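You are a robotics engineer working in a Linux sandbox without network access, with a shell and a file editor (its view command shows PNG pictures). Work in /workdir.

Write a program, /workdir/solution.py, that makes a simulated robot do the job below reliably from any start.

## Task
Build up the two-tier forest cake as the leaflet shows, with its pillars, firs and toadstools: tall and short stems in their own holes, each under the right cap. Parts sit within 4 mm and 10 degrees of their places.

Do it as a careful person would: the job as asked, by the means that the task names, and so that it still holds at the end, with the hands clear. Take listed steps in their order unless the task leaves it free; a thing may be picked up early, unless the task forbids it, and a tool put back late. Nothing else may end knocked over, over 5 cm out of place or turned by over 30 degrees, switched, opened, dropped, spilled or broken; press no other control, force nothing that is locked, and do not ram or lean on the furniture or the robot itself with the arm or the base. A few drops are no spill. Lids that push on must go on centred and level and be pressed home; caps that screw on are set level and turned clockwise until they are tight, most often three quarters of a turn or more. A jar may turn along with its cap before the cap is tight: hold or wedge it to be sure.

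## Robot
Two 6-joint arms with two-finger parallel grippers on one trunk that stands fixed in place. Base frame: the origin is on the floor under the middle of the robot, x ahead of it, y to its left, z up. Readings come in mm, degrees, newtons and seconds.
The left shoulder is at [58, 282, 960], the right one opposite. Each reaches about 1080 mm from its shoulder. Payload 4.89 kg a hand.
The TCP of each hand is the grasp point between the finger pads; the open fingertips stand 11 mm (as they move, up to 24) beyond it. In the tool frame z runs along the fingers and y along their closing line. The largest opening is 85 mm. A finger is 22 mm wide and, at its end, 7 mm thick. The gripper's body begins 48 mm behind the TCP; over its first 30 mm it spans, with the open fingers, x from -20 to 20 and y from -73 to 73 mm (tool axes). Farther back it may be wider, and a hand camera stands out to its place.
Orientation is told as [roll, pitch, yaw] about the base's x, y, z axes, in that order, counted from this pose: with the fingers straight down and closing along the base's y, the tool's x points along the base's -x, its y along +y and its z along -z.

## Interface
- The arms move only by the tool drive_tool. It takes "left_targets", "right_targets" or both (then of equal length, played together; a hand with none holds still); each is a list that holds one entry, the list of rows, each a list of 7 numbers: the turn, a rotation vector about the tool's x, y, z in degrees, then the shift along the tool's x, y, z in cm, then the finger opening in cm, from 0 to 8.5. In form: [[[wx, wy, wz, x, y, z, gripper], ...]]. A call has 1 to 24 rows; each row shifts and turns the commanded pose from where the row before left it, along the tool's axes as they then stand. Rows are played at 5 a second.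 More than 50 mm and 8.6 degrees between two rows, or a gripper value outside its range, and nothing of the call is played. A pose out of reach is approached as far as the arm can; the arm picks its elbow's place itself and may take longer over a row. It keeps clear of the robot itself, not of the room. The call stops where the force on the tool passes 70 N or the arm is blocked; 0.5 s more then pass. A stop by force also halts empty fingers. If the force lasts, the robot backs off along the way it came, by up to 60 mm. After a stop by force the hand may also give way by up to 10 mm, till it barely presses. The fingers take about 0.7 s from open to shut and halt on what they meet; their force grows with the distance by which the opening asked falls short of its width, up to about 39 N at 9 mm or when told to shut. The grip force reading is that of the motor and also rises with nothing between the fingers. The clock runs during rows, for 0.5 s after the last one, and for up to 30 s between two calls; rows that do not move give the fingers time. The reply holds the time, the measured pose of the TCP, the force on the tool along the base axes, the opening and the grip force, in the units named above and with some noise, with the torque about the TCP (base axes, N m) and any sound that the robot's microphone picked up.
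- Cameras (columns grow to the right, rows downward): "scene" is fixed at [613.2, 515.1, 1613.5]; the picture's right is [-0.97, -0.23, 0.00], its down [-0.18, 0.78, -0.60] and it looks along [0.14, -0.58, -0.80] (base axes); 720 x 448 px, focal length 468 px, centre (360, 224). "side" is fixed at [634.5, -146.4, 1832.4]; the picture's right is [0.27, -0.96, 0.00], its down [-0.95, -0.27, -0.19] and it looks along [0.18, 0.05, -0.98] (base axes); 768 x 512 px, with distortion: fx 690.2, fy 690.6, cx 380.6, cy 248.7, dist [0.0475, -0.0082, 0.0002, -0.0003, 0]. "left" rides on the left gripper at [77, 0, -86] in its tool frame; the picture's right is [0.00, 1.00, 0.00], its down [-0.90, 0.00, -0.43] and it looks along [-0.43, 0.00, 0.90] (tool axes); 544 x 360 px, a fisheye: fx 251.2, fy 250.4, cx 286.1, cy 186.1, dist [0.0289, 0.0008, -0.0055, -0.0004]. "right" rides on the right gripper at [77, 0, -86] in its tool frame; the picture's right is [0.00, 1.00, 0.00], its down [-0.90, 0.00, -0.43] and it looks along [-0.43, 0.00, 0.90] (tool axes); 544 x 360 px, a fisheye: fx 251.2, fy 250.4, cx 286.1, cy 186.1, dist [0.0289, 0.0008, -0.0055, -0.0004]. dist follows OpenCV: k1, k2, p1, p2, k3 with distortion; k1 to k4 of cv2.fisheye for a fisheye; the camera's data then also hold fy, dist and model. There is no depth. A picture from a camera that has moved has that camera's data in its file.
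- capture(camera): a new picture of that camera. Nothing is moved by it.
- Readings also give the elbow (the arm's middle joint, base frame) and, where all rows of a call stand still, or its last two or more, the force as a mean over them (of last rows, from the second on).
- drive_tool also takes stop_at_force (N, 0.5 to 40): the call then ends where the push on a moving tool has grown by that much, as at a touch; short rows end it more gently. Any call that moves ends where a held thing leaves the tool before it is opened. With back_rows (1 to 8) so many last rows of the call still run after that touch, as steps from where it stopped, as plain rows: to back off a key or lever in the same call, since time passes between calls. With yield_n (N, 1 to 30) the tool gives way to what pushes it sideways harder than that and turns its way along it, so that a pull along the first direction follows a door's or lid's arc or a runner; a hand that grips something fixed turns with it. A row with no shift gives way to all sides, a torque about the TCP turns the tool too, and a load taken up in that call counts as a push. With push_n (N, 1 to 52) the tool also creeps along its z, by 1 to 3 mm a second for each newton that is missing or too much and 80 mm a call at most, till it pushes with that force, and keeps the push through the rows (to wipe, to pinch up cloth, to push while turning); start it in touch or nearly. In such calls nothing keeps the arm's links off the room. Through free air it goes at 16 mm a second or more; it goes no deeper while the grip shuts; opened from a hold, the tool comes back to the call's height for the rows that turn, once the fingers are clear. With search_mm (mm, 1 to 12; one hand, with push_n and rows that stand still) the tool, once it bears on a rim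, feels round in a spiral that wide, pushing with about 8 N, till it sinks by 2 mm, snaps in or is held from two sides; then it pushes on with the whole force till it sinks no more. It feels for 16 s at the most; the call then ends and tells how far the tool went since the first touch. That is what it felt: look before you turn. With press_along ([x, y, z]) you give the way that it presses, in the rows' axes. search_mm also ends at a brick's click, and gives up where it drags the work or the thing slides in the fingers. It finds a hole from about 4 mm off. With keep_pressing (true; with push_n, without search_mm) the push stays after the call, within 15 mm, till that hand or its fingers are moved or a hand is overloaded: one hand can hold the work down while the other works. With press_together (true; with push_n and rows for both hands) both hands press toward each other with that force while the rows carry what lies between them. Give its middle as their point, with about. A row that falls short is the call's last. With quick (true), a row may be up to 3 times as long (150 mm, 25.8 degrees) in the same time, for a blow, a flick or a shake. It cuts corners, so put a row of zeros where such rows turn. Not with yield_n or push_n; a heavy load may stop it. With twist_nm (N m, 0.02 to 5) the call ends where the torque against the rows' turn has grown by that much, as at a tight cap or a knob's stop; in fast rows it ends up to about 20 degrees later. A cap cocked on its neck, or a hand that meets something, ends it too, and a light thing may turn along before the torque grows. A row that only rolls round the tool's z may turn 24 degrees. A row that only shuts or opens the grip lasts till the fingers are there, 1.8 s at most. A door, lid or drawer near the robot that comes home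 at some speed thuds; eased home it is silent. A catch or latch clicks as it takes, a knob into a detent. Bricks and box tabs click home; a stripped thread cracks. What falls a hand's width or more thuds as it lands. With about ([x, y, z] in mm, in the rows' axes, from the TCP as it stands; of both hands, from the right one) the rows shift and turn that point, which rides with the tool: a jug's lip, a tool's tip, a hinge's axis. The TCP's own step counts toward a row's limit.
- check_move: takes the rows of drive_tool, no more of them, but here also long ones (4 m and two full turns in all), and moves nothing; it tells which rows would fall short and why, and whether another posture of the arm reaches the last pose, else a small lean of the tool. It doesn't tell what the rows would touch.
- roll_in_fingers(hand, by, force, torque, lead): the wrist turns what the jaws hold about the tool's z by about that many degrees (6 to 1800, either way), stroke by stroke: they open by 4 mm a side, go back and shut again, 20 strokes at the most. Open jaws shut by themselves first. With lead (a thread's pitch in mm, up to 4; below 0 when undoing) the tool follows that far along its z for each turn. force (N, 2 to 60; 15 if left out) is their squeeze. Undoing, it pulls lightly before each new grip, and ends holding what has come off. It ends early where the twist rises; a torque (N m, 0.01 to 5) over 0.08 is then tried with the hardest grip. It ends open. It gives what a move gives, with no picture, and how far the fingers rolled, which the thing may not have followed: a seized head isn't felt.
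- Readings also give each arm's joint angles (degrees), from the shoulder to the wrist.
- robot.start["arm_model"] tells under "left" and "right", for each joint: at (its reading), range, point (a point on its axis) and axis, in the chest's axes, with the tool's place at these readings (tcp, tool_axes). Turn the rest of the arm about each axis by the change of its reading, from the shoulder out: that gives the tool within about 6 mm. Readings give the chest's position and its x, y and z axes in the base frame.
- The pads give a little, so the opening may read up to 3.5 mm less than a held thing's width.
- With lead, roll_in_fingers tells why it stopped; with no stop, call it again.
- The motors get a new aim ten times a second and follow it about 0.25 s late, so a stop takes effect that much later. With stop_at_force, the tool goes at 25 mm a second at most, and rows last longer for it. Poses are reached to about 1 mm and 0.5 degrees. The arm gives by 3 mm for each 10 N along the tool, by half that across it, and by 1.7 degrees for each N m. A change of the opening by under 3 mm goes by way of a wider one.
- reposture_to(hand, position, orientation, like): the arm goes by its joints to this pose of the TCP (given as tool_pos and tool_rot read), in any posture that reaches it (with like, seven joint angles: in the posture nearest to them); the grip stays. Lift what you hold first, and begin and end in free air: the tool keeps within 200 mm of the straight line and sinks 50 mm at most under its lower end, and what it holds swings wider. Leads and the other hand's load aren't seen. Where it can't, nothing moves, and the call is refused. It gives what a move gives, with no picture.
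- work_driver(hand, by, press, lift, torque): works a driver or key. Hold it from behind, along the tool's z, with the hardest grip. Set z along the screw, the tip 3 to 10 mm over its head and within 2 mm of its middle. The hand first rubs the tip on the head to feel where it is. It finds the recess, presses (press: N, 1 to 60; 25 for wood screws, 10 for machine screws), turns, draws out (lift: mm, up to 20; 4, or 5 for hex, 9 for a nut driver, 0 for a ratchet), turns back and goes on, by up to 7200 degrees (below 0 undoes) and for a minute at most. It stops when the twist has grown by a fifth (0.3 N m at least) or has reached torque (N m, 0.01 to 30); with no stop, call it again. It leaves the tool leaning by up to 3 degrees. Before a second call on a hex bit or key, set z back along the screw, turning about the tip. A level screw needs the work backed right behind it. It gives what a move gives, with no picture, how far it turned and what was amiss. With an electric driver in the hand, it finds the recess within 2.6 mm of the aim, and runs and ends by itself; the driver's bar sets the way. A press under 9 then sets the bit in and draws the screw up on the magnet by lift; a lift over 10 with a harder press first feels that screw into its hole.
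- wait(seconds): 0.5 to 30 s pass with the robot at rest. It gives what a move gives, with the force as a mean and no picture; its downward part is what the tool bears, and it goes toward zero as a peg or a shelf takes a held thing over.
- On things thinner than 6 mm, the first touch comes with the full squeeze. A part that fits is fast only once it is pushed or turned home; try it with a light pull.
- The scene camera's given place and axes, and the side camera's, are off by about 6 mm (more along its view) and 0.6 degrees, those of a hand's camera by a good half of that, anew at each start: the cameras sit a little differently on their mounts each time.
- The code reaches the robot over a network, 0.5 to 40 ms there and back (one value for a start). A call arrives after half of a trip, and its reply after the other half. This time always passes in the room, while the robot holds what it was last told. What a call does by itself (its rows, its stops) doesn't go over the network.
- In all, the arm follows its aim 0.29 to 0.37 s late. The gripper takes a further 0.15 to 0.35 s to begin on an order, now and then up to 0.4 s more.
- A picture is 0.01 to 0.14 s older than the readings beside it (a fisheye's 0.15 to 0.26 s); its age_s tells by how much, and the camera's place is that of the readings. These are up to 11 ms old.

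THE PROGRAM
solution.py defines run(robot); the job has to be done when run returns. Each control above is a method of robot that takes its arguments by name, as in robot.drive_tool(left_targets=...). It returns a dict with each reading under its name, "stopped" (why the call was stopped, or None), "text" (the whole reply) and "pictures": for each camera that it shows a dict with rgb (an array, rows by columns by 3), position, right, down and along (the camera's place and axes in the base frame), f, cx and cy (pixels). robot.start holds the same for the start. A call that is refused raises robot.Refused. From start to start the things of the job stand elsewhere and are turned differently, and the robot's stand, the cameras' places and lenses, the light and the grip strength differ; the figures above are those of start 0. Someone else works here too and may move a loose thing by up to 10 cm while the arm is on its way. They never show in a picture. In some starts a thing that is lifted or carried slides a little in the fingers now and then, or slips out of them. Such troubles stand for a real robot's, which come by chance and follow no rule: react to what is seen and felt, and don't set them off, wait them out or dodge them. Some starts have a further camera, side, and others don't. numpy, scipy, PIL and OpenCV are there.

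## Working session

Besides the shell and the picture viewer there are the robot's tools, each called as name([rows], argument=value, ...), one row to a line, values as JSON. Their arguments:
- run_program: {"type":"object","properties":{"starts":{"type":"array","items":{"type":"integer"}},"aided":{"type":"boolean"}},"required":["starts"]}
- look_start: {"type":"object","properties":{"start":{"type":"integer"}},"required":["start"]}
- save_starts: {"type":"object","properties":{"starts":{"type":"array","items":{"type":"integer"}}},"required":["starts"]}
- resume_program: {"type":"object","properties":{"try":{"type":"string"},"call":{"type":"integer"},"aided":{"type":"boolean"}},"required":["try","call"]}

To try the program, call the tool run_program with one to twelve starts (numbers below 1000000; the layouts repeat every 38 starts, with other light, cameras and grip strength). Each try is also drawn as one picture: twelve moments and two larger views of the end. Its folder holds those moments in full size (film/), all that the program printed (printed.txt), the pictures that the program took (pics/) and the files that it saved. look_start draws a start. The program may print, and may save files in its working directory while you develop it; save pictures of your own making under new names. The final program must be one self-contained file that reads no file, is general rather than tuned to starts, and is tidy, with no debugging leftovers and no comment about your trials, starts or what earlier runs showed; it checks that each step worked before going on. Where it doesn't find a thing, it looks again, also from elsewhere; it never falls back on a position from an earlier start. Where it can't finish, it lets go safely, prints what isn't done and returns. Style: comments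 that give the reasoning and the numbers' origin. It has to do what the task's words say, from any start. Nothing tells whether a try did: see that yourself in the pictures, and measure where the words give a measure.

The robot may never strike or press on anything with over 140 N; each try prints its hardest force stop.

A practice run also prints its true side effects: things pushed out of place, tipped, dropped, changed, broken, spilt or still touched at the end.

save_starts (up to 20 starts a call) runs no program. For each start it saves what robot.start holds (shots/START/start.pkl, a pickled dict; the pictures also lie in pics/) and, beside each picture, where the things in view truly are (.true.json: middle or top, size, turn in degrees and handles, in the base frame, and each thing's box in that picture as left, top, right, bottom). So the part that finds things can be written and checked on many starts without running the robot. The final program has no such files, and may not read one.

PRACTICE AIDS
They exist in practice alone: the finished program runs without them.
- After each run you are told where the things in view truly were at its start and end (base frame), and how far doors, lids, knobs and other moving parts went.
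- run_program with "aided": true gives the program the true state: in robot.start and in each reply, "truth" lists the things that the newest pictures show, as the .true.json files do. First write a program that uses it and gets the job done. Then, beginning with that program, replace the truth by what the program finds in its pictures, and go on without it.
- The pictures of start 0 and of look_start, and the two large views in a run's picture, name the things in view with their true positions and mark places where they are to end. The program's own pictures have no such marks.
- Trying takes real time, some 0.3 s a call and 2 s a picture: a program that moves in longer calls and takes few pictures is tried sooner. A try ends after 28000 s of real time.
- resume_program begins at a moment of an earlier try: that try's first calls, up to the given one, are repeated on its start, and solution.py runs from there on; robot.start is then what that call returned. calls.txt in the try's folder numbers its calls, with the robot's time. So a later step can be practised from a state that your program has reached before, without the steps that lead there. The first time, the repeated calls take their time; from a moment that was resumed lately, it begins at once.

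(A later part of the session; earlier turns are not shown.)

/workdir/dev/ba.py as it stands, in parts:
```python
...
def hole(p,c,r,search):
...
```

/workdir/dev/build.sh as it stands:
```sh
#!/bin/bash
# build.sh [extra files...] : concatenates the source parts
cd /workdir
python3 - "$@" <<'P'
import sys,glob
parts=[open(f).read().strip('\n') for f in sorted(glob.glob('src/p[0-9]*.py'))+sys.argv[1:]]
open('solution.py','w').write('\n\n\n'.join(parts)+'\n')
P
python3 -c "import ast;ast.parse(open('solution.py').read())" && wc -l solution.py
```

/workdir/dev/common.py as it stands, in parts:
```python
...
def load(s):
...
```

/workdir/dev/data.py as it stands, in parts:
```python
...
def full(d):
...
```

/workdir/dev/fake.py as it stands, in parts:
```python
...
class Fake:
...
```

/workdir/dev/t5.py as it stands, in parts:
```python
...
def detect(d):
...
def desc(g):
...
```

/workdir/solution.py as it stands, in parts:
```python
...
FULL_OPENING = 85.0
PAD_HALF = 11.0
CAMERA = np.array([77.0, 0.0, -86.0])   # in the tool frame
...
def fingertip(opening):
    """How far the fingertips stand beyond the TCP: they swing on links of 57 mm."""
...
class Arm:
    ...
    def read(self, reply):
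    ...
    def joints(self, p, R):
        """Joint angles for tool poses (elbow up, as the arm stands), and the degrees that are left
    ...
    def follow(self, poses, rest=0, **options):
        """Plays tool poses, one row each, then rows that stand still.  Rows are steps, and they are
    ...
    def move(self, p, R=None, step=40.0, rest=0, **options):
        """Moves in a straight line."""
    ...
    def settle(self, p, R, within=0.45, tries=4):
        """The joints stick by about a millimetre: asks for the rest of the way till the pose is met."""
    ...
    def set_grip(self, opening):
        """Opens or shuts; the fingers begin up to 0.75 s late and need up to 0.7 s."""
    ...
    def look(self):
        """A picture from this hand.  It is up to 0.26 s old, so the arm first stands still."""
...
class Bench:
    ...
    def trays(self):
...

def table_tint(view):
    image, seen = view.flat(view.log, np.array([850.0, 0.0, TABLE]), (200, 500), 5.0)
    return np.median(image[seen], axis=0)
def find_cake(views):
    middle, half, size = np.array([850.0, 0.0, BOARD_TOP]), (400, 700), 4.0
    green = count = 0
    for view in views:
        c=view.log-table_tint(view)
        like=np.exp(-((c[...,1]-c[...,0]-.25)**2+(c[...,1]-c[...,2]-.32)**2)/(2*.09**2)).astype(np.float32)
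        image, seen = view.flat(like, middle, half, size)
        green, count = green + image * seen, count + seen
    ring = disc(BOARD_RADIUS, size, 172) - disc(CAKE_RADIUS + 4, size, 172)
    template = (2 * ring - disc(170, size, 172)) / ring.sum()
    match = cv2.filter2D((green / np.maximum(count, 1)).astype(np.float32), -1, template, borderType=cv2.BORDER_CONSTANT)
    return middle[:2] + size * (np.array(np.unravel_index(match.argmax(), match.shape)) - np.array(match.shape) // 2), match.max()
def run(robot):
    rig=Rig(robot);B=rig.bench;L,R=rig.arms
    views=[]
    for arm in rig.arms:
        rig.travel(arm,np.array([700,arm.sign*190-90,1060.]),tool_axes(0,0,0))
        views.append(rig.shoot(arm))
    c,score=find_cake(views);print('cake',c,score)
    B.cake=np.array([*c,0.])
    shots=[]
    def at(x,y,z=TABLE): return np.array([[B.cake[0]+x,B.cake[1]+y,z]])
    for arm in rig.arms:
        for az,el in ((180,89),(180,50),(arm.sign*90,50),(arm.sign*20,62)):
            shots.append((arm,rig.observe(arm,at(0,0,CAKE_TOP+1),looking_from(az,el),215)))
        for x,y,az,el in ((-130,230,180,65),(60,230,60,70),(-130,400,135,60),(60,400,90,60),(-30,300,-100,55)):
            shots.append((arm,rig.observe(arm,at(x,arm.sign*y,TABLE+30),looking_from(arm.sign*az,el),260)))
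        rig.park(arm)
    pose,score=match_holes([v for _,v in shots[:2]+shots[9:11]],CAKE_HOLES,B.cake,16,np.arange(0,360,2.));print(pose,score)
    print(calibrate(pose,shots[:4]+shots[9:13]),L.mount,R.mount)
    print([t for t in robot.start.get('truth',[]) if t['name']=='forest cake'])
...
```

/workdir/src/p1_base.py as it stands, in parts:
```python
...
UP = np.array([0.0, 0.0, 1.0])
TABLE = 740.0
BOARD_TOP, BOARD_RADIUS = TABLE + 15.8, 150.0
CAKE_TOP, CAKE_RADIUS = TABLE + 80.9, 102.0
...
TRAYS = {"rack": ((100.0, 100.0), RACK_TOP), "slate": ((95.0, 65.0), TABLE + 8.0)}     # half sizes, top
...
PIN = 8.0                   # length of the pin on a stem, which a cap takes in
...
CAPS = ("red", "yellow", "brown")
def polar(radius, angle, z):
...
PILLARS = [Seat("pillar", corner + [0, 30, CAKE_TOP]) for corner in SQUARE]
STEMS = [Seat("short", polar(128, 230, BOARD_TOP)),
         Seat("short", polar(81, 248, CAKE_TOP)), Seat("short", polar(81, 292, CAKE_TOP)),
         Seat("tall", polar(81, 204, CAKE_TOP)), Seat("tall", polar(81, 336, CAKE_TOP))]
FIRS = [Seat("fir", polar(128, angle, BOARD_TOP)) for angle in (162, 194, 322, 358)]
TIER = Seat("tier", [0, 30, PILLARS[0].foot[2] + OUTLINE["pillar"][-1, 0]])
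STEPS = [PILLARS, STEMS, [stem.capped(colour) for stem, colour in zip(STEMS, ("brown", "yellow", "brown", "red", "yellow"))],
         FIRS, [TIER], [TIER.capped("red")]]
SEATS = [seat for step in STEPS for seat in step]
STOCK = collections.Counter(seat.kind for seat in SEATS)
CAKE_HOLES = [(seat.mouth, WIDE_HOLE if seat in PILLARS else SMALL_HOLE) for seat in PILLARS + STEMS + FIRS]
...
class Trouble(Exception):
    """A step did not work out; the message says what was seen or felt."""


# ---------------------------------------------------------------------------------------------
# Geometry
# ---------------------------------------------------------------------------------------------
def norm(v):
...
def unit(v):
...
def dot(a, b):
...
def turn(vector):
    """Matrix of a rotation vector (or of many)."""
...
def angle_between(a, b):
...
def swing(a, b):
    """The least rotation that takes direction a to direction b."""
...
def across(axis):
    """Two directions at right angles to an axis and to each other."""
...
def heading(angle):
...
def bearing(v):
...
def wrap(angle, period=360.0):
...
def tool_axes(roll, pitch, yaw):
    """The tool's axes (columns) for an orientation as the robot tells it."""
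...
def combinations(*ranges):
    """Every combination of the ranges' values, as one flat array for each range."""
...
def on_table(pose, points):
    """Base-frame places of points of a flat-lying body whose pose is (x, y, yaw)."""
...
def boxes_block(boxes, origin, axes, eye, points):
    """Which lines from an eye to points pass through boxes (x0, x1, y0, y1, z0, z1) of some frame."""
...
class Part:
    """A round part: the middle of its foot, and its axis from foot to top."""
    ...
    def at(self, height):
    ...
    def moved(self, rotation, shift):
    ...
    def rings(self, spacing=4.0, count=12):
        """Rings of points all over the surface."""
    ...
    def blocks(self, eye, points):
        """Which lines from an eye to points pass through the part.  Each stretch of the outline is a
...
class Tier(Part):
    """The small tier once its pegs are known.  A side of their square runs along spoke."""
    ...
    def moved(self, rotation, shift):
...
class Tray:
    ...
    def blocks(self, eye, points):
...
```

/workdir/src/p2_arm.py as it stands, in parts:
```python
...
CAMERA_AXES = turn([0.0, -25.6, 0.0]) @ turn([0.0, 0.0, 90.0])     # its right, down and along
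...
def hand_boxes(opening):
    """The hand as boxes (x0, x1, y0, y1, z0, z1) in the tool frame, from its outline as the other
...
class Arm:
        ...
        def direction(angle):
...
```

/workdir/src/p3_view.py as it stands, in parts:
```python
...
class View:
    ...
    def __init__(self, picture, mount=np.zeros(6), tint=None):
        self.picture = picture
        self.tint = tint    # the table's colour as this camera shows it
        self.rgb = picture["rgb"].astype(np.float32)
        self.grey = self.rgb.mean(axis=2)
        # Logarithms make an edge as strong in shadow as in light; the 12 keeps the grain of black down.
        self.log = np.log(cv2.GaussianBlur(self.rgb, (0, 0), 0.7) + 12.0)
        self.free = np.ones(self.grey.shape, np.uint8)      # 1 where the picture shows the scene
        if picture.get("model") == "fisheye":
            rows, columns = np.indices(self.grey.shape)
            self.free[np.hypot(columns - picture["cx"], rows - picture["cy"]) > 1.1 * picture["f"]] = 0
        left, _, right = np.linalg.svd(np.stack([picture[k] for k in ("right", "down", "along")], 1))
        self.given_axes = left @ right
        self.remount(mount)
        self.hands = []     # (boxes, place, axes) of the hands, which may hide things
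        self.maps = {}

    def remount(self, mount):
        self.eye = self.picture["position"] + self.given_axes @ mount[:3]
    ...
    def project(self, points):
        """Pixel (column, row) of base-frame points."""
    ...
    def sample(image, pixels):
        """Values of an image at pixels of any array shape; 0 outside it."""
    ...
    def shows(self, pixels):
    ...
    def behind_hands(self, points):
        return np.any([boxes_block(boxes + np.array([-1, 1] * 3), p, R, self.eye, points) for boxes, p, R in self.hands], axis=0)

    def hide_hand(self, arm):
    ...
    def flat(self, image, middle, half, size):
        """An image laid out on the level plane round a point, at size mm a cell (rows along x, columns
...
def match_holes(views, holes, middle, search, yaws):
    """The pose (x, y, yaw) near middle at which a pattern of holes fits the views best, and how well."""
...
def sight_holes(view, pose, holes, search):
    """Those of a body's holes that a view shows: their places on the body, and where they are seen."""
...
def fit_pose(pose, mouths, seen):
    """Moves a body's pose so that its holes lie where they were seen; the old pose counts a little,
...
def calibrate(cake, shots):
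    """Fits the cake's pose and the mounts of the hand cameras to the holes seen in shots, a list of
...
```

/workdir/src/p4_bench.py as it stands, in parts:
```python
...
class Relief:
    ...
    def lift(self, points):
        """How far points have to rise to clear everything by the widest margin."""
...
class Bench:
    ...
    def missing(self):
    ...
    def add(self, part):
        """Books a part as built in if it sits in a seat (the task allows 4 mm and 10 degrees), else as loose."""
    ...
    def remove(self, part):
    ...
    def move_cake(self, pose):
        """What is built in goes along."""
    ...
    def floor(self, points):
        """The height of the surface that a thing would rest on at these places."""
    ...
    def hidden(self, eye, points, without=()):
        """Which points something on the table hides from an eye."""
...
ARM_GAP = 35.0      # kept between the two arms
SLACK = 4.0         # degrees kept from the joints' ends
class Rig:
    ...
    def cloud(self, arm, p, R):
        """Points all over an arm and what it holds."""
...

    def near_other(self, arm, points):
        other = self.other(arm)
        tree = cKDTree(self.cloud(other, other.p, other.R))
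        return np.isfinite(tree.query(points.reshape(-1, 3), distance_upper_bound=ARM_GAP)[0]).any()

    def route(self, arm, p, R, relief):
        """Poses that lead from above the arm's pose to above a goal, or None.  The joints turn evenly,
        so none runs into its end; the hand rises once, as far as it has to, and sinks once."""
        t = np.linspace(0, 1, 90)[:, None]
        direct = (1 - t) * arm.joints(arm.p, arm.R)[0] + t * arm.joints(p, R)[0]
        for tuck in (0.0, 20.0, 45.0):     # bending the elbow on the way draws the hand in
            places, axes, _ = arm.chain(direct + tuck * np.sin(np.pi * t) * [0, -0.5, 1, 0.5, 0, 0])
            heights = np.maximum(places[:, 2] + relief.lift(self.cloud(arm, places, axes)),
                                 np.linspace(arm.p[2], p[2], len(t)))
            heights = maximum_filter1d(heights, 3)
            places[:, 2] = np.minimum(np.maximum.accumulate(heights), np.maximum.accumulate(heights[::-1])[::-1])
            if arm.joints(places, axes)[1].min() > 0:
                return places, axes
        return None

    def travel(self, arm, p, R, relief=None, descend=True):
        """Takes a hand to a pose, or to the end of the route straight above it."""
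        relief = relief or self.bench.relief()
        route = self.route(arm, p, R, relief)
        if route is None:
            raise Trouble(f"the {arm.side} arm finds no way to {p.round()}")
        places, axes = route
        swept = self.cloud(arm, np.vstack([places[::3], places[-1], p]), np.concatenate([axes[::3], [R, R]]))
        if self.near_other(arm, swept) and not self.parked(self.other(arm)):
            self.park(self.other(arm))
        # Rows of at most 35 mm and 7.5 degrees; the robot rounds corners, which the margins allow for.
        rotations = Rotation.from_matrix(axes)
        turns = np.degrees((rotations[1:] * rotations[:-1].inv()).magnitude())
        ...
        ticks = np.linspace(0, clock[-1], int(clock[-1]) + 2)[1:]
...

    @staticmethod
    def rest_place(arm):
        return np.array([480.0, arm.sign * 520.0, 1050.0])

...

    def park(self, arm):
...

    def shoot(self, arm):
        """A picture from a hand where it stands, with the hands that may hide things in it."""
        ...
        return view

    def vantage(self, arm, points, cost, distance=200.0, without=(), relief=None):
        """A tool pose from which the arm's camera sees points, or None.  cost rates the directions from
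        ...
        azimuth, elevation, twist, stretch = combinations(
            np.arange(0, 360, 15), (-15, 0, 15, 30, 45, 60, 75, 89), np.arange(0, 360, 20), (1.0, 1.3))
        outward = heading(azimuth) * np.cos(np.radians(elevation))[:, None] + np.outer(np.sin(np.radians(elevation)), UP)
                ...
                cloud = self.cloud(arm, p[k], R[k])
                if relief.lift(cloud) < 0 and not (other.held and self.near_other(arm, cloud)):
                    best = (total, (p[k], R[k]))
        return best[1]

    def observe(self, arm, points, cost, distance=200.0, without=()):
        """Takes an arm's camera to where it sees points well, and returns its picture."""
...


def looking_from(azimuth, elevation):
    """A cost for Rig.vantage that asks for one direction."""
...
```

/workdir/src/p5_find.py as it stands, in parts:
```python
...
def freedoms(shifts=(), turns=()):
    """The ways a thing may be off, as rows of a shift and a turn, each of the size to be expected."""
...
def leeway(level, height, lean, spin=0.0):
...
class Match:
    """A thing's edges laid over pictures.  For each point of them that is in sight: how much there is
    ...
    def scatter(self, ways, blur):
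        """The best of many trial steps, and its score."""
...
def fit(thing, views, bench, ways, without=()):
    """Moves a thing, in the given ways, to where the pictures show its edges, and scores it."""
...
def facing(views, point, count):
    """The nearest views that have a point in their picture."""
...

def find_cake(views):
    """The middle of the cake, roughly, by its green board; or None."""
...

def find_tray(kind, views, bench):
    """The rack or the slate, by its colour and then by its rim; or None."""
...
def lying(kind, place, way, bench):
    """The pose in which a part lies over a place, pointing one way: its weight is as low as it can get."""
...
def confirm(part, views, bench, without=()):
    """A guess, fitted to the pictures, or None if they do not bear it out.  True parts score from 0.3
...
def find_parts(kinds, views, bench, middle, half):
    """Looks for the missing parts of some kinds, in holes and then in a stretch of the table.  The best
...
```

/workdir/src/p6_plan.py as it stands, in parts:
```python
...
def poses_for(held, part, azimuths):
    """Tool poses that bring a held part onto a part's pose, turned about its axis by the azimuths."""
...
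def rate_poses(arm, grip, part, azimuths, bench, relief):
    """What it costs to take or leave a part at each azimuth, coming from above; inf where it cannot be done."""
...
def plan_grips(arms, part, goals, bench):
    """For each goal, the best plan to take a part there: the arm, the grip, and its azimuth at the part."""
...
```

```bash
cd /workdir; python3 - <<'E'
s=open('src/p4_bench.py').read()
a=s.index("    def near_other(");b=s.index("    def route(")
s=s[:a]+'''    def near_other(self, arm, points, gap=ARM_GAP):
        """Whether points come near the other arm.  One that holds a part is about to go down and up."""
        other = self.other(arm)
        rises = np.array([-50.0, 0.0, 50.0] if other.held else [0.0])
        tree = cKDTree(self.cloud(other, other.p + np.outer(rises, UP), np.array([other.R] * len(rises))).reshape(-1, 3))
        return np.isfinite(tree.query(points.reshape(-1, 3), distance_upper_bound=gap)[0]).any()

    def meets_other(self, arm, route, p, R):
        """Whether a route, with the way down to its goal, leads too near the other arm."""
        places, axes = route
        down = np.linspace(places[-1], p, 4)
        return self.near_other(arm, self.cloud(arm, np.vstack([places[::3], down]), np.concatenate([axes[::3], [R] * 4])), 0.8 * ARM_GAP)

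'''+s[b:]
a=s.index("    def travel(");b=s.index("        # Rows of at most 35 mm")
s=s[:a]+'''    def travel(self, arm, p, R, relief=None, descend=True, make_room=True):
        """Takes a hand to a pose, or to the end of the route straight above it."""
        relief = relief or self.bench.relief()
        route = self.route(arm, p, R, relief)
        if route is None:
            raise Trouble(f"the {arm.side} arm finds no way to {p.round()}")
        if make_room and self.meets_other(arm, route, p, R):
            self.park(self.other(arm), make_room=False)
        places, axes = route
'''+s[b:]
a=s.index("    @staticmethod\n    def rest_place");b=s.index("    def shoot(")
s=s[:a]+'''    def park(self, arm, make_room=True):
        """Takes a hand to its own side, clear of the table and of all that the other arm does."""
        place = np.array([480.0, arm.sign * 520.0, 1050.0])
        if norm(arm.p - place) > 20:
            self.travel(arm, place, tool_axes(0, 0, 0), make_room=make_room)

'''+s[b:]
s=s.replace("(-15, 0, 15, 30, 45, 60, 75, 89)","(-30, -15, 0, 15, 25, 35, 45, 60, 75, 89)")
s=s.replace('''                if relief.lift(cloud) < 0 and not (other.held and self.near_other(arm, cloud)):
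                    best = (total, (p[k], R[k]))
''','''                if relief.lift(cloud) >= 0 or other.held and self.near_other(arm, cloud):
                    continue
                route = self.route(arm, p[k], R[k], relief)
                if route and not (other.held and self.meets_other(arm, route, p[k], R[k])):
                    best = (total, (p[k], R[k]))
''')
open('src/p4_bench.py','w').write(s)

s=open('src/p3_view.py').read()
s=s.replace('''        self.maps = {}

    def remount''','''        self.load = None    # and a part that one of them holds
        self.maps = {}

    def retint(self, tint):
        self.tint, self.maps = tint, {}

    def remount''')
s=s.replace('''        return np.any([boxes_block(boxes + np.array([-1, 1] * 3), p, R, self.eye, points) for boxes, p, R in self.hands], axis=0)
''','''        hidden = [boxes_block(boxes + np.array([-1, 1] * 3), p, R, self.eye, points) for boxes, p, R in self.hands]
        return np.any(hidden + ([self.load.blocks(self.eye, points)] if self.load else []), axis=0)
''')
open('src/p3_view.py','w').write(s)

s=open('src/p5_find.py').read()
s=s.replace('''def find_cake(views):''','''def table_tint(view):
    """The table's colour in a picture, roughly: most of what the hands see at first is table."""
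    image, seen = view.flat(view.log, np.array([850.0, 0.0, TABLE]), (200, 500), 5.0)
    return np.median(image[seen], axis=0)


def board_tint(views, bench):
    """The same from the cake's board, which is the same green on any table."""
    points, colours = on_table(bench.cake, polar(140.0, 0, BOARD_TOP) @ turn(np.outer(np.arange(0, 360, 3), UP))), []
    for view in views:
        pixels = view.project(points)
        colours += list(view.sample(view.log, pixels)[view.shows(pixels) & ~bench.hidden(view.eye, points)])
    return np.median(colours, axis=0) - [-0.3, -0.05, -0.37]


def relocate(pose, holes, views, bench):
    """The pose of the cake or the rack by those of its holes that the views show, and how many they are."""
    sightings = []
    for view in views:
        rims = [on_table(pose, mouth + radius * heading(np.arange(0, 360, 90)) + UP) for mouth, radius in holes]
        clear = [hole for hole, rim in zip(holes, rims) if norm(rim[0] - view.eye) < 330
                 and not np.any(view.behind_hands(rim) | bench.hidden(view.eye, rim))]
        sightings.append((view, *sight_holes(view, pose, clear, 5.0)))

    def misfit(x):
        """In pixels, of which a hole is off by half a one; the old pose is good to 1.5 mm and 0.7 degrees."""
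        errors = [(view.project(on_table(x, mouths)) - view.project(seen)).ravel() for view, mouths, seen in sightings]
        return np.concatenate(errors + [0.5 * (x - pose) / [1.5, 1.5, 0.7]])

    return least_squares(misfit, pose, loss="soft_l1", f_scale=0.5).x, sum(len(seen) for _, _, seen in sightings)


def find_cake(views):''')
open('src/p5_find.py','w').write(s)
E
cat > src/p7_job.py <<'E'
# ---------------------------------------------------------------------------------------------
# The job
# ---------------------------------------------------------------------------------------------
TOUCH = 4.0         # N; well over the force readings' noise, and too little to shift the cake
PUSH = 12.0         # N, to press a part home
HOVER = 14.0        # a part waits so far over its hole while it is measured; it may have slid a little
# Where the survey looks on each side of the cake: ahead and aside of its middle, and from which
# azimuth and elevation.  Every spot of the table is then seen from at least three directions.
SURVEY = ((-130, 230, 180, 65), (60, 230, 60, 70), (-130, 400, 135, 60), (60, 400, 90, 60), (-30, 300, -100, 55))
RACK_KINDS, SLATE_KINDS = ("pillar", "tall", "short", "fir"), CAPS + ("tier",)


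class Builder(Rig):
    """Finds the kit and builds it up."""

    def __init__(self, robot):
        super().__init__(robot)
        self.last_seen = None       # where a part went missing

    # Looking -----------------------------------------------------------------------------------
    def spot(self, ahead, aside, z):
        return np.array([[self.bench.cake[0] + ahead, self.bench.cake[1] + aside, z]])

    def look_at(self, points, azimuth, elevation, distance=260.0):
        """A picture of a place, from the hand on its side of the cake if that can get there."""
        arm = self.arms[int(points[0, 1] + 100 * heading(azimuth)[1] < self.bench.cake[1])]
        try:
            return self.observe(arm, points, looking_from(azimuth, elevation), distance)
        except Trouble:
            return self.observe(self.other(arm), points, looking_from(azimuth, elevation), distance)

    def overview(self):
        """Finds the cake in a picture from each hand; if need be, the hands move on outward."""
        for ahead, aside in ((700.0, 190.0), (620.0, 420.0), (780.0, 300.0)):
            views = []
            for arm in self.arms:
                self.travel(arm, np.array([ahead, arm.sign * aside - 90.0, 1060.0]), tool_axes(0, 0, 0))
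                views.append(self.shoot(arm))
                views[-1].retint(table_tint(views[-1]))
            middle = find_cake(views)
            if middle is not None:
                return middle
        raise Trouble("the cake is nowhere in sight")

    def survey(self):
        """Finds the cake, calibrates the hand cameras on its holes, and finds the trays and the parts."""
        bench = self.bench
        bench.cake = np.append(self.overview(), 0.0)
        close, wide = [], []
        for arm in self.arms:
            for azimuth, elevation in ((180, 89), (180, 50), (90, 50), (20, 62)):
                cost = looking_from(arm.sign * azimuth, elevation)
                close.append((arm, self.observe(arm, self.spot(0, 0, CAKE_TOP + 1), cost, 215.0)))
            for ahead, aside, azimuth, elevation in SURVEY:
                cost = looking_from(arm.sign * azimuth, elevation)
                wide.append((arm, self.observe(arm, self.spot(ahead, arm.sign * aside, TABLE + 30), cost, 260.0)))
        pose, score = match_holes([view for _, view in close[:2] + close[4:6]], CAKE_HOLES, bench.cake, 16, np.arange(0.0, 360, 2))
        if score < 0.35:
            raise Trouble("the cake's holes are not where its board is")
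        bench.cake, misfit = calibrate(pose, close)
        if misfit > 0.8:
            raise Trouble("the pictures of the cake's holes do not agree")
        for arm in self.arms:
            own = [view for owner, view in close + wide if owner is arm]
            arm.tint = board_tint(own, bench)
            for view in own:
                view.remount(arm.mount)
                view.retint(arm.tint)
        self.take_stock([view for _, view in close + wide])

    def take_stock(self, views, around=None):
        """Brings the bench up to date with pictures: what is no longer there is struck off, and what is
        missing is looked for round a point, or else round its tray and then all over the table."""
        bench = self.bench
        self.locate_cake(views)
        for kind in TRAYS:
            tray = bench.trays.get(kind)
            if tray:
                tray = fit(tray, facing(views, tray.middle, 6), bench, leeway(2, 0, 0, 1))
            if not tray or tray.sight > 1.5:
                tray = tray if tray and tray.score > 0.3 else find_tray(kind, views, bench)
                bench.trays.update({kind: tray} if tray else {})
        covered = [bench.built.get(seat.under) for seat in bench.built]
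        for part in bench.parts(covered):
            near = [view for view in views if norm(view.eye - part.middle) < 340]
            if Match(part, near, bench, [part]).sight > 1.2:
                bench.remove(part)
                found = confirm(part, near, bench)
                if found:
                    bench.add(found)
        if around is not None:
            find_parts(STOCK, views, bench, around, (200, 200))
        else:
            for kind, kinds, half in (("rack", RACK_KINDS, (220, 220)), ("slate", SLATE_KINDS, (360, 220))):
                if kind in bench.trays:
                    find_parts(kinds, views, bench, bench.trays[kind].pose, half)
            find_parts(STOCK, views, bench, bench.cake, (280, 520))
        bench.surveyed = not bench.missing()

    def locate_cake(self, views):
        """Follows the cake, which slides easily, by its open holes.  Returns how many were seen."""
        bench = self.bench
        holes = [hole for hole, seat in zip(CAKE_HOLES, PILLARS + STEMS + FIRS) if seat not in bench.built]
        pose, count = relocate(bench.cake, holes, views, bench)
        bench.move_cake(pose)
        return count

    def search(self):
        """Looks for missing parts: round the place where one was last seen, then all over the table,
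        and each time from other directions."""
        self.bench.surveyed = False
        for shift in (0, 60, 200):
            if self.last_seen is not None:
                place = np.append(self.last_seen[:2], self.bench.floor(self.last_seen[None])[0] + 15)
                self.take_stock([self.look_at(place[None], shift + azimuth, 60, 230.0) for azimuth in (60, 180, 300)], place)
            if self.bench.missing():
                self.take_stock([self.look_at(self.spot(ahead, side * aside, TABLE + 30), side * (azimuth + shift), elevation)
                                 for side in (1, -1) for ahead, aside, azimuth, elevation in SURVEY + ((100, 90, 40, 70), (-150, 90, 160, 55))])
            if not self.bench.missing():
                return
        raise Stuck("cannot find " + ", ".join(self.bench.missing()))

    def inspect(self):
        """Looks at the cake from all round; a part that does not sit right counts as loose again."""
        views = [self.look_at(self.spot(*(50 * heading(azimuth))[:2], CAKE_TOP + 10), azimuth, 45, 215.0) for azimuth in (70, 150, 210, 290)]
        self.take_stock(views, self.bench.cake)

    # Taking ------------------------------------------------------------------------------------
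    def recheck(self, part, views):
        """Fits a loose part anew; a lying one also end for end, as its two ends look much alike."""
        guesses = [part] + ([lying(part.kind, part.middle, unit(-part.axis * [1, 1, 0]), self.bench)] if 45 < part.lean < 135 else [])
        self.bench.remove(part)
        self.last_seen = part.middle
        found = list(filter(None, (confirm(guess, views, self.bench) for guess in guesses)))
        part = max(found, key=lambda part: part.score) if found else None
        if not part or Match(part, views[-1:], self.bench).score < 0.15:
            raise Trouble(f"a {guesses[0].kind} is no longer where it was")
        self.bench.loose.append(part)
        return part

    def pick(self, part, plan):
        """Takes a part out of its place.  The last look comes just before the fingers go down."""
        bench, arm, grip = self.bench, plan.arm, plan.grip
        p, R = poses_for(grip.held, part, np.array(plan.azimuth))
        later = unit(p + R @ CAMERA + 60 * UP - part.middle)

        def cost(outward):
            """The part's flank, from a direction well apart from that of the last look."""
            return abs(angle_between(outward, later) - 55) + 40 * dot(outward, part.axis) ** 2 + 30 * np.maximum(0.6 - outward[:, 2], 0)

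        self.open_to(arm, FULL_OPENING)
        views = [self.observe(arm, part.at(np.array([0.6, 0.8, 1.0]) * part.length), cost, 180.0, [part])]
        self.open_to(arm, grip.width + PLAY)
        relief = bench.relief()
        self.travel(arm, p + UP * relief.lift(self.cloud(arm, p, R)), R, relief, descend=False)
        views.append(self.shoot(arm))
        part = self.recheck(part, views)

        # The azimuth that keeps the hand turned as it is, or one close by.
        closing = bearing(np.array(across(part.axis)) @ R[:, 1])
        azimuths = closing + np.arange(-15.0, 16.0, 5.0)
        costs = rate_poses(arm, grip, part, azimuths, bench, bench.relief([part])) + abs(azimuths - closing) / 10
        p, R = poses_for(grip.held, part, azimuths[costs.argmin()])
        if np.isinf(costs.min()) or angle_between(R[:, 2], arm.R[:, 2]) > 25:
            raise Trouble(f"the {part.kind} lies otherwise than it seemed, and needs another grip")
        above = np.append(p[:2], arm.p[2])
        arm.move(above, R)
        if arm.move(p, R, stop_at_force=TOUCH) and arm.p[2] > p[2] + 2:
            arm.move(above, R)
            bench.remove(part)
            raise Trouble(f"the fingers met something on their way to the {part.kind}")
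        arm.settle(p, R)
        arm.set_grip(0.0)
        bench.remove(part)
        if not -4.5 < arm.opening - grip.width < 3.0:
            found = arm.opening
            arm.set_grip(max(grip.width, found) + PLAY)
            arm.move(above, R)
            raise Trouble(f"the fingers shut to {found:.1f} mm on a {part.kind}")
        arm.held = part.moved(arm.R.T, -arm.R.T @ arm.p)
        arm.move(arm.p + UP * (bench.floor(part.foot[None])[0] - part.foot[2] + 8).clip(8), step=10.0)
        self.check_hold(arm)
        return part

    @staticmethod
    def open_to(arm, opening):
        """Sets the opening of an empty hand; the fingers get there during its next move."""
        arm.grip = opening
        arm.opening = max(arm.opening, opening)

    def check_hold(self, arm):
        if arm.held and arm.opening < 4.0:
            kind, self.last_seen, arm.held = arm.held.kind, arm.p, None
            raise Trouble(f"the {kind} has slipped out of the fingers")

    # Putting -----------------------------------------------------------------------------------
    def watch(self, arm, below, elevation, shun=None):
        """Pictures of a held part and of a point below it: from the other hand, which looks along the
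        closing line, since the part slides across that; and from the holding hand."""
        part = arm.held.moved(arm.R, arm.p)

        def cost(outward):
            level = unit(outward * [1, 1, 0])
            aside = np.degrees(np.arccos(abs(level @ arm.R[:, 1]).clip(0, 1)))
            repeat = 0 if shun is None else np.maximum(60 - angle_between(outward, shun), 0)
            return abs(90 - angle_between(outward, UP) - elevation) + 0.4 * abs(aside - 20) + repeat

        points = np.vstack([part.at(np.array([-1.0, 4.0, 9.0])), below])
        return [self.observe(self.other(arm), points, cost, 175.0), self.shoot(arm)]

    def gauge(self, arm, views):
        """Measures how the part sits in the fingers.  They centre it along their closing line; across
        that it may have slid, and it may have swung about the line."""
        x, y, z = arm.R.T
        expected = arm.held.moved(arm.R, arm.p)
        spin = [2.0 * expected.axis] if isinstance(expected, Tier) else []
        fits = [fit(expected, views, self.bench, freedoms([2 * wide * x, 2 * wide * z, 0.4 * y],
                                                          [4 * wide * y, 1.5 * np.cross(y, expected.axis), *spin])) for wide in (1, 2.5, 5)]
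        part = max(fits, key=lambda part: part.score)
        if part.score < 0.2:
            raise Trouble(f"the {part.kind} cannot be made out in the fingers")
        arm.held = part.moved(arm.R.T, -arm.R.T @ arm.p)
        for view in views:
            view.load = part

    def gauge_pegs(self, arm):
        """Shows the tier's underside to the other hand, in free air in front of the cake."""
        R = turn(UP * wrap(180 - bearing(-arm.R[:, 2]))) @ arm.R if arm.R[2, 2] > -0.99 else arm.R
        self.travel(arm, np.array([self.bench.cake[0] - 190, arm.sign * 40, 1000.0]) - R @ arm.held.foot, R)
        views = self.watch(arm, np.zeros((0, 3)), -30)
        body = fit(arm.held.moved(arm.R, arm.p), views, self.bench, leeway(2, 3, 4))
        trials = [Tier(body.foot, body.axis, heading(angle)) for angle in np.arange(0.0, 90, 4)]
        tier = max(trials, key=lambda tier: Match(tier, views[:1], self.bench).scatter(leeway(0.5, 0.5, 0.3, 2), 0.8)[1])
        arm.held = tier.moved(arm.R.T, -arm.R.T @ arm.p)
        self.gauge(arm, views)

    def goal(self, seat, views=()):
        """Where a seat's part has to go; pictures, if given, first correct what it goes into or onto."""
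        bench = self.bench
        if seat.under or seat is TIER:
            for base in [seat.under] if seat.under else PILLARS:
                if views:
                    bench.built[base] = fit(bench.built[base], views, bench, leeway(1.0, 0.4, 1.0))
                    if bench.built[base].score < 0.12 and bench.built[base].sight > 0.5:
                        self.last_seen = bench.built.pop(base).middle
                        raise Trouble(f"the {base.kind} is not seen in its place")
        elif views and not self.locate_cake(views):
            if fit(Part("cake", [*bench.cake[:2], TABLE]), views, bench, leeway(0.5, 0.3, 0.1)).score < 0.1:
                raise Trouble("the cake is not seen in its place")
        if seat.under:
            stem = bench.built[seat.under]
            return Part(seat.kind, stem.at(stem.length - PIN), stem.axis)
        if seat is TIER:
            tops = np.array([bench.built[base].at(bench.built[base].length) for base in PILLARS])
            pose = fit_pose(bench.cake, np.array([base.mouth for base in PILLARS]) + [0, 0, 52.0], tops)[0]
            return Tier(on_table(pose, seat.foot), UP, heading(pose[2]))
        return Part(seat.kind, on_table(bench.cake, seat.foot))

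    def pose_over(self, arm, grip, goal, relief):
        """The best tool pose in which the held part is at its goal."""
        azimuths = np.arange(0.0, 360, 7.5)
        if isinstance(goal, Tier):
            R = poses_for(arm.held, goal, np.array(0.0))[1]
            azimuths = bearing(goal.spoke) - bearing(R @ arm.held.spoke) + np.arange(0.0, 360, 90)
        # The fingertips may end on the surface if the part has slid up: the last of the way it then drops.
        for short_of in (0.0, 2.0, 4.0):
            raised = goal.moved(np.eye(3), short_of * UP)
            costs = rate_poses(arm, grip._replace(held=arm.held), raised, azimuths, self.bench, relief)
            p, R = poses_for(arm.held, goal, azimuths)
            if np.isfinite(costs.min()):
                k = np.argmin(costs + 0.01 * abs(arm.joints(p, R)[0] - arm.joints(arm.p, arm.R)[0]).max(axis=1))
                return p[k], R[k]
        raise Trouble(f"there is no room for the hand at the {goal.kind}'s place")

    @staticmethod
    def aligned(arm, goal):
        """The tool pose nearest to the present one in which the held part is at its goal."""
        R = swing(arm.R @ arm.held.axis, goal.axis) @ arm.R
        if isinstance(goal, Tier):
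            R = turn(UP * wrap(bearing(goal.spoke) - bearing(R @ arm.held.spoke), 90)) @ R
        return goal.foot - R @ arm.held.foot, R

    def lower(self, arm, goal, depth, feel):
        """Lowers the held part by touch, and returns how far it is short of its goal."""
        def short_of():
            return (arm.p + arm.R @ arm.held.foot - goal.foot)[2]

        p, R = self.aligned(arm, goal)
        arm.move(np.append(p[:2], arm.p[2]), R)
        arm.settle(p + (depth + 3) * UP, R, 0.35)
        arm.move(p - 2.5 * UP, R, step=10.0, stop_at_force=TOUCH)
        if feel and short_of() > depth - 2.5:
            arm.follow([], rest=2, push_n=10.0, search_mm=4.0, press_along=(-UP @ arm.R).tolist())
        if short_of() < depth - 2.5:
            arm.move(arm.p - (short_of() + 3.5) * UP, step=10.0, stop_at_force=PUSH - TOUCH)
        self.check_hold(arm)
        return short_of()

    def put(self, arm, grip, aim, depth):
        """Puts the held part into a hole.  aim gives the goal, corrected by any pictures it is handed."""
        bench, goal, shun = self.bench, aim(), None
        if goal.kind == "tier":
            self.gauge_pegs(arm)
        relief = bench.relief()
        p, R = self.pose_over(arm, grip, goal, relief)
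        self.travel(arm, p + (depth + HOVER) * UP, R, relief)
        for attempt in range(5):
            self.check_hold(arm)
            views = self.watch(arm, goal.at(np.array([depth + 1.0])), 0 if goal.kind == "tier" else 15 if goal.kind in CAPS else 30, shun)
            self.gauge(arm, views)
            goal, before = aim(views), arm.R
            if angle_between(arm.R @ arm.held.axis, goal.axis) > 6:     # it has swung: straighten it, and look again
                p, R = self.pose_over(arm, grip, goal, relief)
                self.travel(arm, p + (depth + HOVER) * UP, R, relief)
                continue
            if self.lower(arm, goal, depth, attempt > 0) < min(depth / 2, 15.0):
                break
            arm.move(np.append(arm.p[:2], self.aligned(arm, goal)[0][2] + depth + HOVER), step=15.0)
            shun = unit(views[0].eye - goal.foot)
        else:
            raise Trouble(f"the {goal.kind} does not go into its place")
        self.let_go(arm, grip, goal)

    def let_go(self, arm, grip, goal):
        """Opens, rises clear, and looks at how the part has been left."""
        bench, self.last_seen = self.bench, goal.middle
        arm.held = None
        arm.set_grip(max(arm.opening, grip.width) + PLAY - 2)
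        tip = (arm.p + fingertip(arm.opening) * arm.R[:, 2])[2] - PAD_HALF * abs(arm.R[2, 0])
        arm.move(arm.p + UP * max(goal.rings()[..., 2].max() + 12 - tip, 20.0), step=15.0)
        part = confirm(goal, [self.shoot(arm), self.shoot(self.other(arm))], bench)
        if not part:
            raise Trouble(f"the {goal.kind} is not seen where it was put")
        bench.add(part)

    # Choosing ----------------------------------------------------------------------------------
    def choose(self, seats):
        """The first of the seats that a part can be brought to directly, that part and the plan; or
        None.  Like parts are shared out among like seats so that as many as possible have a plan."""
        for kind in dict.fromkeys(seat.kind for seat in seats):
            alike = [seat for seat in seats if seat.kind == kind]
            parts = [part for part in self.bench.loose if part.kind == kind]
            plans = [plan_grips(self.arms, part, [self.goal(seat) for seat in alike], self.bench) for part in parts]
            order = min(itertools.permutations(range(len(parts)), len(alike)),
                        key=lambda order: sum(min(plans[n][k].cost, 500) * (1 + 0.01 * (k == 0)) for k, n in enumerate(order)))
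            for k, n in enumerate(order):
                if plans[n][k].arm:
                    return alike[k], parts[n], plans[n][k]
        return None

    def advance(self, seats):
        """Builds in one more part."""
        choice = self.choose(seats)
        if not choice:
            raise Stuck("no grip has room for a " + seats[0].kind)
        seat, part, plan = choice
        self.pick(part, plan)
        self.bench.tried.add(seat)
        self.put(plan.arm, plan.grip, functools.partial(self.goal, seat), seat.depth)

    def build(self):
        self.survey()
        troubles, inspected = 0, None
        while troubles < 14:
            try:
                if self.bench.missing():
                    self.search()
                step = next((step for step in STEPS if any(seat not in self.bench.built for seat in step)), None)
                if step in ([TIER], None) and inspected != (step,):
                    inspected = (step,)
                    self.inspect()
                elif step is None:
                    return
                else:
                    inspected = None
                    self.advance([seat for seat in step if seat not in self.bench.built])
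            except Trouble as trouble:
                print("Trouble:", trouble)
                troubles += 1
                for arm in self.arms:
                    try:
                        self.check_hold(arm)
                    except Trouble as slip:
                        print("Trouble:", slip)
                    if arm.held:
                        raise Stuck("holding")
        raise Stuck("too many troubles")


def run(robot):
    builder = Builder(robot)
    try:
        builder.build()
    except (Trouble, Stuck) as reason:
        print("Stopped:", reason)
    for arm in builder.arms:
        builder.park(arm)
    print("Not done:", [seat.kind for seat in SEATS if seat not in builder.bench.built])
E
python3 - <<'E'
s=open('/workdir/src/p1_base.py').read()
s=s.replace('''the message says what was seen or felt."""
''','''the message says what was seen or felt."""


class Stuck(Exception):
    """The job cannot be finished."""
''')
open('/workdir/src/p1_base.py','w').write(s)
E
cat > dev/rec.py <<'E'

# ---- development only -------------------------------------------------------------------------
import pickle as _pickle, traceback as _tb, time as _time
np.set_printoptions(precision=1,suppress=True,linewidth=200)
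class Recorder:
    def __init__(s,robot):
        s._r=robot;s.start=robot.start;s.Refused=robot.Refused;s.log=[];s.clock=0
        _pickle.dump(robot.start,open('start.pk','wb'))
    def __getattr__(s,name):
        f=getattr(s._r,name)
        def call(**kw):
            r=f(**kw)
            q=dict(r);q['pictures']={c:{k:v for k,v in p.items() if k!='rgb'} for c,p in r.get('pictures',{}).items()}
            s.log.append((name,kw,q));s.clock=r.get('clock',s.clock)
            if r.get('stopped') and 'stop_at_force' not in kw or 'search_mm' in kw or 'sound' in r['text'].lower(): say('  !',r.get('stopped'),[l for l in r['text'].split('\n') if not l.startswith(('left_','right_','chest','clock','truth'))][:3])
            return r
        return call
_R=[None]
def say(*a): print(f'[{len(_R[0].log):4d} {_R[0].clock:5.0f}]',*a)
def _wrap(cls,name,before=None,after=None):
    f=getattr(cls,name)
    def g(self,*a,**k):
        c=before(self,*a,**k) if before else None
        r=f(self,*a,**k)
        if after: after(self,r,c,*a,**k)
        return r
    setattr(cls,name,g)
def _d(p): return f'{p.kind} {p.foot} lean {p.lean:.1f} sc {p.score:.2f}'
def _g(g): return f"tilt {np.degrees(np.arcsin(g.held.axis[0])):.0f} foot {g.held.foot} w {g.width:.1f}"
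_wrap(Builder,'take_stock',None,lambda s,r,c,*a,**k:say('stock cake',s.bench.cake,'built',len(s.bench.built),'loose',len(s.bench.loose),'missing',dict(s.bench.missing()),'low',[(p.kind,round(float(p.score),2)) for p in s.bench.parts() if 0<p.score<.3]))
_wrap(Builder,'pick',lambda s,p,pl:say('PICK',_d(p),pl.arm.side,_g(pl.grip),f'cost {pl.cost:.0f}'),lambda s,r,c,p,pl:say(f'  picked d {r.middle-p.middle} sc {r.score:.2f} open {pl.arm.opening}'))
_wrap(Builder,'gauge',lambda s,arm,v:arm.held,lambda s,r,c,arm,v:say(f'  gauge d {arm.held.foot-c.foot} ang {angle_between(arm.held.axis,c.axis):.1f} sc {v[0].load.score:.2f} sight {v[0].load.sight:.1f} eye {v[0].eye-v[0].load.foot}'))
_wrap(Builder,'locate_cake',lambda s,v:s.bench.cake,lambda s,r,c,v:say(f'  cake d {s.bench.cake-c} holes {r}') if norm(s.bench.cake-c)>.7 or not r else None)
_wrap(Builder,'lower',None,lambda s,r,c,arm,goal,depth,feel:say(f'  lower short {r:.1f} off {(arm.p+arm.R@arm.held.foot-goal.foot)[:2]} force {arm.force}'))
_wrap(Builder,'let_go',None,lambda s,r,c,arm,g,goal:say('  left',*[(f'd {p.middle-goal.middle} lean {p.lean:.1f} sc {p.score:.2f}','LOOSE'*(p in s.bench.loose)) for p in s.bench.parts() if p.kind==goal.kind and norm(p.middle-goal.middle)<15][0]))
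_run=run
def run(robot):
    r=_R[0]=Recorder(robot)
    try: _run(r)
    except Exception: _tb.print_exc(file=__import__('sys').stdout)
    finally:
        _pickle.dump(r.log,open('log.pk','wb'));print('calls',len(r.log),'pics',sum(n=='capture' for n,_,_ in r.log),'cpu',round(_time.process_time()));print('\n'*2500)
E
dev/build.sh dev/rec.py; python3 -m pyflakes solution.py 2>/dev/null | head
```

```text
1748 solution.py
```

```bash
cd /workdir; cat > dev/smoke.py <<'E'
exec(open('/workdir/dev/t5.py').read().split('for d in sys')[0]);exec(open('/workdir/dev/fake.py').read())
class F2(Fake):
    def capture(s,camera):
        p,R=s.pose[camera];pic=dict(s.start['pictures'][camera]);A=R@CAMERA_AXES
        pic.update(position=p+R@CAMERA,right=A[:,0],down=A[:,1],along=A[:,2]);s.pics=getattr(s,'pics',0)+1
        return dict(s.state,stopped=None,text='',pictures={camera:pic})
    def drive_tool(s,**kw):
        r=Fake.drive_tool(s,**kw)
        for a in('left','right'):
            if r[a+'_opening']==0: r[a+'_opening']=s.width
        return r
_fit=fit
def fit(thing,views,bench,ways,without=()):
    m=Match(thing,views,bench,[thing,*without]);t=thing.moved(np.eye(3),np.zeros(3));t.score=.5;t.sight=m.sight;return t
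def confirm(part,views,bench,without=()):
    t=fit(part,views,bench,None);return t
_M=Match
class Match(_M):
    def __init__(s,*a): _M.__init__(s,*a);s.score=.5
def relocate(pose,holes,views,bench): return pose,3
for d in sys.argv[1:]:
    rig=detect(d);f=F2(int(d.split('start')[1]));b=Builder(f);b.bench=rig.bench
    for a in b.arms: a.tint=np.array([5.,5,5])
    b.survey=lambda:None
    pk=b.pick
    def pick(part,plan): f.width=plan.grip.width;print(part.kind,plan.arm.side,desc(plan.grip),f.n,f.rows,round(time.process_time()));return pk(part,plan)
    b.pick=pick
    w=b.watch
    def watch(arm,*a):
        v=w(arm,*a);o=v[0].eye-(arm.p+arm.R@arm.held.foot);print('    observer dist',round(norm(o)),'el',round(90-angle_between(o,UP)),'aside',round(np.degrees(np.arccos(abs(unit(o*[1,1,0])@arm.R[:,1])))));return v
    b.watch=watch
    b.build();print(f.n,f.rows,f.pics)
E
python3 dev/smoke.py 008_start2 2>&1 | tail -50
```

```text
pillar left -20 0 0 1
    observer dist 228 el 25 aside 23
pillar left -20 22 84 2
    observer dist 227 el 25 aside 30
pillar left -20 44 153 3
    observer dist 227 el 25 aside 30
pillar left -10 66 219 4
    observer dist 227 el 25 aside 30
short left -20@32 88 279 6
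    observer dist 227 el 60 aside 8
short left 0 111 353 8
    observer dist 228 el 15 aside 30
short right 0 136 447 9
    observer dist 228 el 15 aside 30
tall left -10 160 547 11
    observer dist 229 el 60 aside 68
tall right -10 184 641 14
    observer dist 228 el 45 aside 15
brown right -10@8 208 749 15
Trouble: the left camera cannot get to see [715.  14. 800.]
Traceback (most recent call last):
  File "/workdir/src/p7_job.py", line 376, in build
    self.advance([seat for seat in step if seat not in self.bench.built])
    ~~~~~~~~~~~~^^^^^^^^^^^^^^^^^^^^^^^^^^^^^^^^^^^^^^^^^^^^^^^^^^^^^^^^^
  File "/workdir/src/p7_job.py", line 359, in advance
    self.put(plan.arm, plan.grip, functools.partial(self.goal, seat), seat.depth)
    ~~~~~~~~^^^^^^^^^^^^^^^^^^^^^^^^^^^^^^^^^^^^^^^^^^^^^^^^^^^^^^^^^^^^^^^^^^^^^
  File "/workdir/src/p7_job.py", line 309, in put
    views = self.watch(arm, goal.at(np.array([depth + 1.0])), 0 if goal.kind == "tier" else 15 if goal.kind in CAPS else 30, shun)
  File "/workdir/dev/smoke.py", line 30, in watch
    v=w(arm,*a);o=v[0].eye-(arm.p+arm.R@arm.held.foot);print('    observer dist',round(norm(o)),'el',round(90-angle_between(o,UP)),'aside',round(np.degrees(np.arccos(abs(unit(o*[1,1,0])@arm.R[:,1])))));return v
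  File "/workdir/src/p7_job.py", line 209, in watch
    return [self.observe(self.other(arm), points, cost, 175.0), self.shoot(arm)]
            ~~~~~~~~~~~~^^^^^^^^^^^^^^^^^^^^^^^^^^^^^^^^^^^^^^
  File "/workdir/src/p4_bench.py", line 247, in observe
    raise Trouble(f"the {arm.side} camera cannot get to see {points.mean(axis=0).round()}")
Trouble: the left camera cannot get to see [715.  14. 800.]

During handling of the above exception, another exception occurred:

Traceback (most recent call last):
  File "/workdir/dev/smoke.py", line 32, in <module>
    b.build();print(f.n,f.rows,f.pics)
    ~~~~~~~^^
  File "/workdir/src/p7_job.py", line 386, in build
    raise Stuck("holding")
Stuck: holding
```

```bash
cd /workdir; python3 - <<'E'
s=open('src/p4_bench.py').read()
a=s.index("    def near_other(");b=s.index("    def route(")
s=s[:a]+'''    def gap_to_other(self, arm):
        """A function that tells how near points come to the other arm, up to 100 mm.  An arm that holds
        a part is about to go down and up."""
        other = self.other(arm)
        rises = np.array([-40.0, 0.0, 40.0] if other.held else [0.0])
        tree = cKDTree(self.cloud(other, other.p + np.outer(rises, UP), np.array([other.R] * len(rises))).reshape(-1, 3))
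        return lambda points: tree.query(points, distance_upper_bound=100.0)[0].min(axis=-1)

    def swept(self, arm, route, p, R):
        """Points all over an arm along a route, and on the way down to its goal."""
        places, axes = route
        return self.cloud(arm, np.vstack([places[::3], np.linspace(places[-1], p, 4)]), np.concatenate([axes[::3], [R] * 4]))[:, ::2]

'''+s[b:]
s=s.replace("if make_room and self.meets_other(arm, route, p, R):","if make_room and self.gap_to_other(arm)(self.swept(arm, route, p, R)).min() < 0.8 * ARM_GAP:")
a=s.index("    def vantage(");b=s.index("    def observe(")
s=s[:a]+'''    def vantage(self, arm, points, cost, distance, without, relief):
        """A tool pose from which the arm's camera sees points, or None.  cost rates the directions from
        the points to the camera; 1 weighs as much as a degree off the ideal direction."""
        other, target = self.other(arm), points.mean(axis=0)
        # The target shows above the picture's middle, away from the fingers, by the angle "raised".
        azimuth, elevation, twist, stretch, raised = combinations(
            np.arange(0, 360, 15), (-30, -15, 0, 15, 25, 35, 45, 60, 75, 89), np.arange(0, 360, 30), (1.0, 1.25, 1.55), (8, 24))
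        outward = heading(azimuth) * np.cos(np.radians(elevation))[:, None] + np.outer(np.sin(np.radians(elevation)), UP)
        right = heading(azimuth + 90)
        aim = np.stack([right, np.cross(right, outward), -outward], -1)
        R = aim @ turn(np.outer(twist, UP)) @ turn(np.outer(raised, [-1, 0, 0])) @ CAMERA_AXES.T
        eyes = target + distance * stretch[:, None] * outward
        p = eyes - R @ CAMERA
        q, slack = arm.joints(p, R)
        costs = (cost(outward) + 60 * (stretch - 1) + 0.06 * abs(q - arm.joints(arm.p, arm.R)[0]).max(axis=1)
                 + 0.5 * np.maximum(angle_between(R[..., 2], -UP) - 60, 0) + (0.1 if other.held else 0.6) * raised)
        gap = self.gap_to_other(arm) if other.held else lambda points: np.full(points.shape[:-2], np.inf)
        order = np.flatnonzero(slack > 2 * SLACK)
        order = order[np.argsort(costs[order])]
        best, unseen = (np.inf, None), {}
        for batch in np.array_split(order, len(order) // 100 + 1):
            if not len(batch) or costs[batch[0]] > best[0]:
                break
            clouds = self.cloud(arm, p[batch], R[batch])
            free = relief.lift(clouds) < 0
            free[free] = gap(clouds[free][:, ::7]) > ARM_GAP
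            for k, cloud in zip(batch[free], clouds[free]):
                key = tuple(eyes[k].round())
                if key not in unseen:
                    hidden = self.bench.hidden(eyes[k], points, without)
                    unseen[key] = np.mean(hidden | boxes_block(hand_boxes(other.opening), other.p, other.R, eyes[k], points))
                total = costs[k] + 150 * unseen[key]
                if total < best[0] and gap(cloud) > ARM_GAP:
                    route = self.route(arm, p[k], R[k], relief)
                    if route and gap(self.swept(arm, route, p[k], R[k])).min() > 0.8 * ARM_GAP:
                        best = (total, (p[k], R[k]))
        return best[1]

'''+s[b:]
open('src/p4_bench.py','w').write(s)
E
timeout 500 python3 dev/smoke.py 008_start2 2>&1 | grep -v '^ *[~^]' | head -50
```

```text
pillar left -20 0 0 1
    observer dist 175 el 35 aside 23
pillar left -20 23 81 2
    observer dist 175 el 35 aside 15
pillar left -20 45 152 3
    observer dist 175 el 35 aside 30
pillar left -10 67 219 3
    observer dist 175 el 45 aside 30
short left -20@32 89 278 5
    observer dist 219 el 35 aside 22
short left 0 111 336 6
    observer dist 220 el 35 aside 60
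short right 0 136 430 6
    observer dist 175 el 35 aside 60
tall left -10 161 533 8
    observer dist 219 el 35 aside 23
tall right -10 186 636 8
    observer dist 219 el 35 aside 15
brown right -10@8 210 742 9
    observer dist 272 el 15 aside 60
yellow right -10@8 233 841 10
    observer dist 219 el 15 aside 45
brown right 0@8 256 923 11
    observer dist 219 el 15 aside 45
red right 0@8 278 1006 12
    observer dist 175 el 15 aside 30
yellow right 0 300 1069 12
    observer dist 219 el 25 aside 53
fir left -10 322 1144 18
    observer dist 271 el 45 aside 30
fir left 10@61 345 1226 22
    observer dist 219 el 45 aside 15
fir left -20 370 1341 23
Trouble: the right camera cannot get to see [ 722. -170.  770.]
Traceback (most recent call last):
  File "/workdir/src/p7_job.py", line 376, in build
    self.advance([seat for seat in step if seat not in self.bench.built])
  File "/workdir/src/p7_job.py", line 359, in advance
    self.put(plan.arm, plan.grip, functools.partial(self.goal, seat), seat.depth)
  File "/workdir/src/p7_job.py", line 309, in put
    views = self.watch(arm, goal.at(np.array([depth + 1.0])), 0 if goal.kind == "tier" else 15 if goal.kind in CAPS else 30, shun)
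  File "/workdir/dev/smoke.py", line 30, in watch
    v=w(arm,*a);o=v[0].eye-(arm.p+arm.R@arm.held.foot);print('    observer dist',round(norm(o)),'el',round(90-angle_between(o,UP)),'aside',round(np.degrees(np.arccos(abs(unit(o*[1,1,0])@arm.R[:,1])))));return v
  File "/workdir/src/p7_job.py", line 209, in watch
    return [self.observe(self.other(arm), points, cost, 175.0), self.shoot(arm)]
  File "/workdir/src/p4_bench.py", line 249, in observe
    raise Trouble(f"the {arm.side} camera cannot get to see {points.mean(axis=0).round()}")
Trouble: the right camera cannot get to see [ 722. -170.  770.]

During handling of the above exception, another exception occurred:
```

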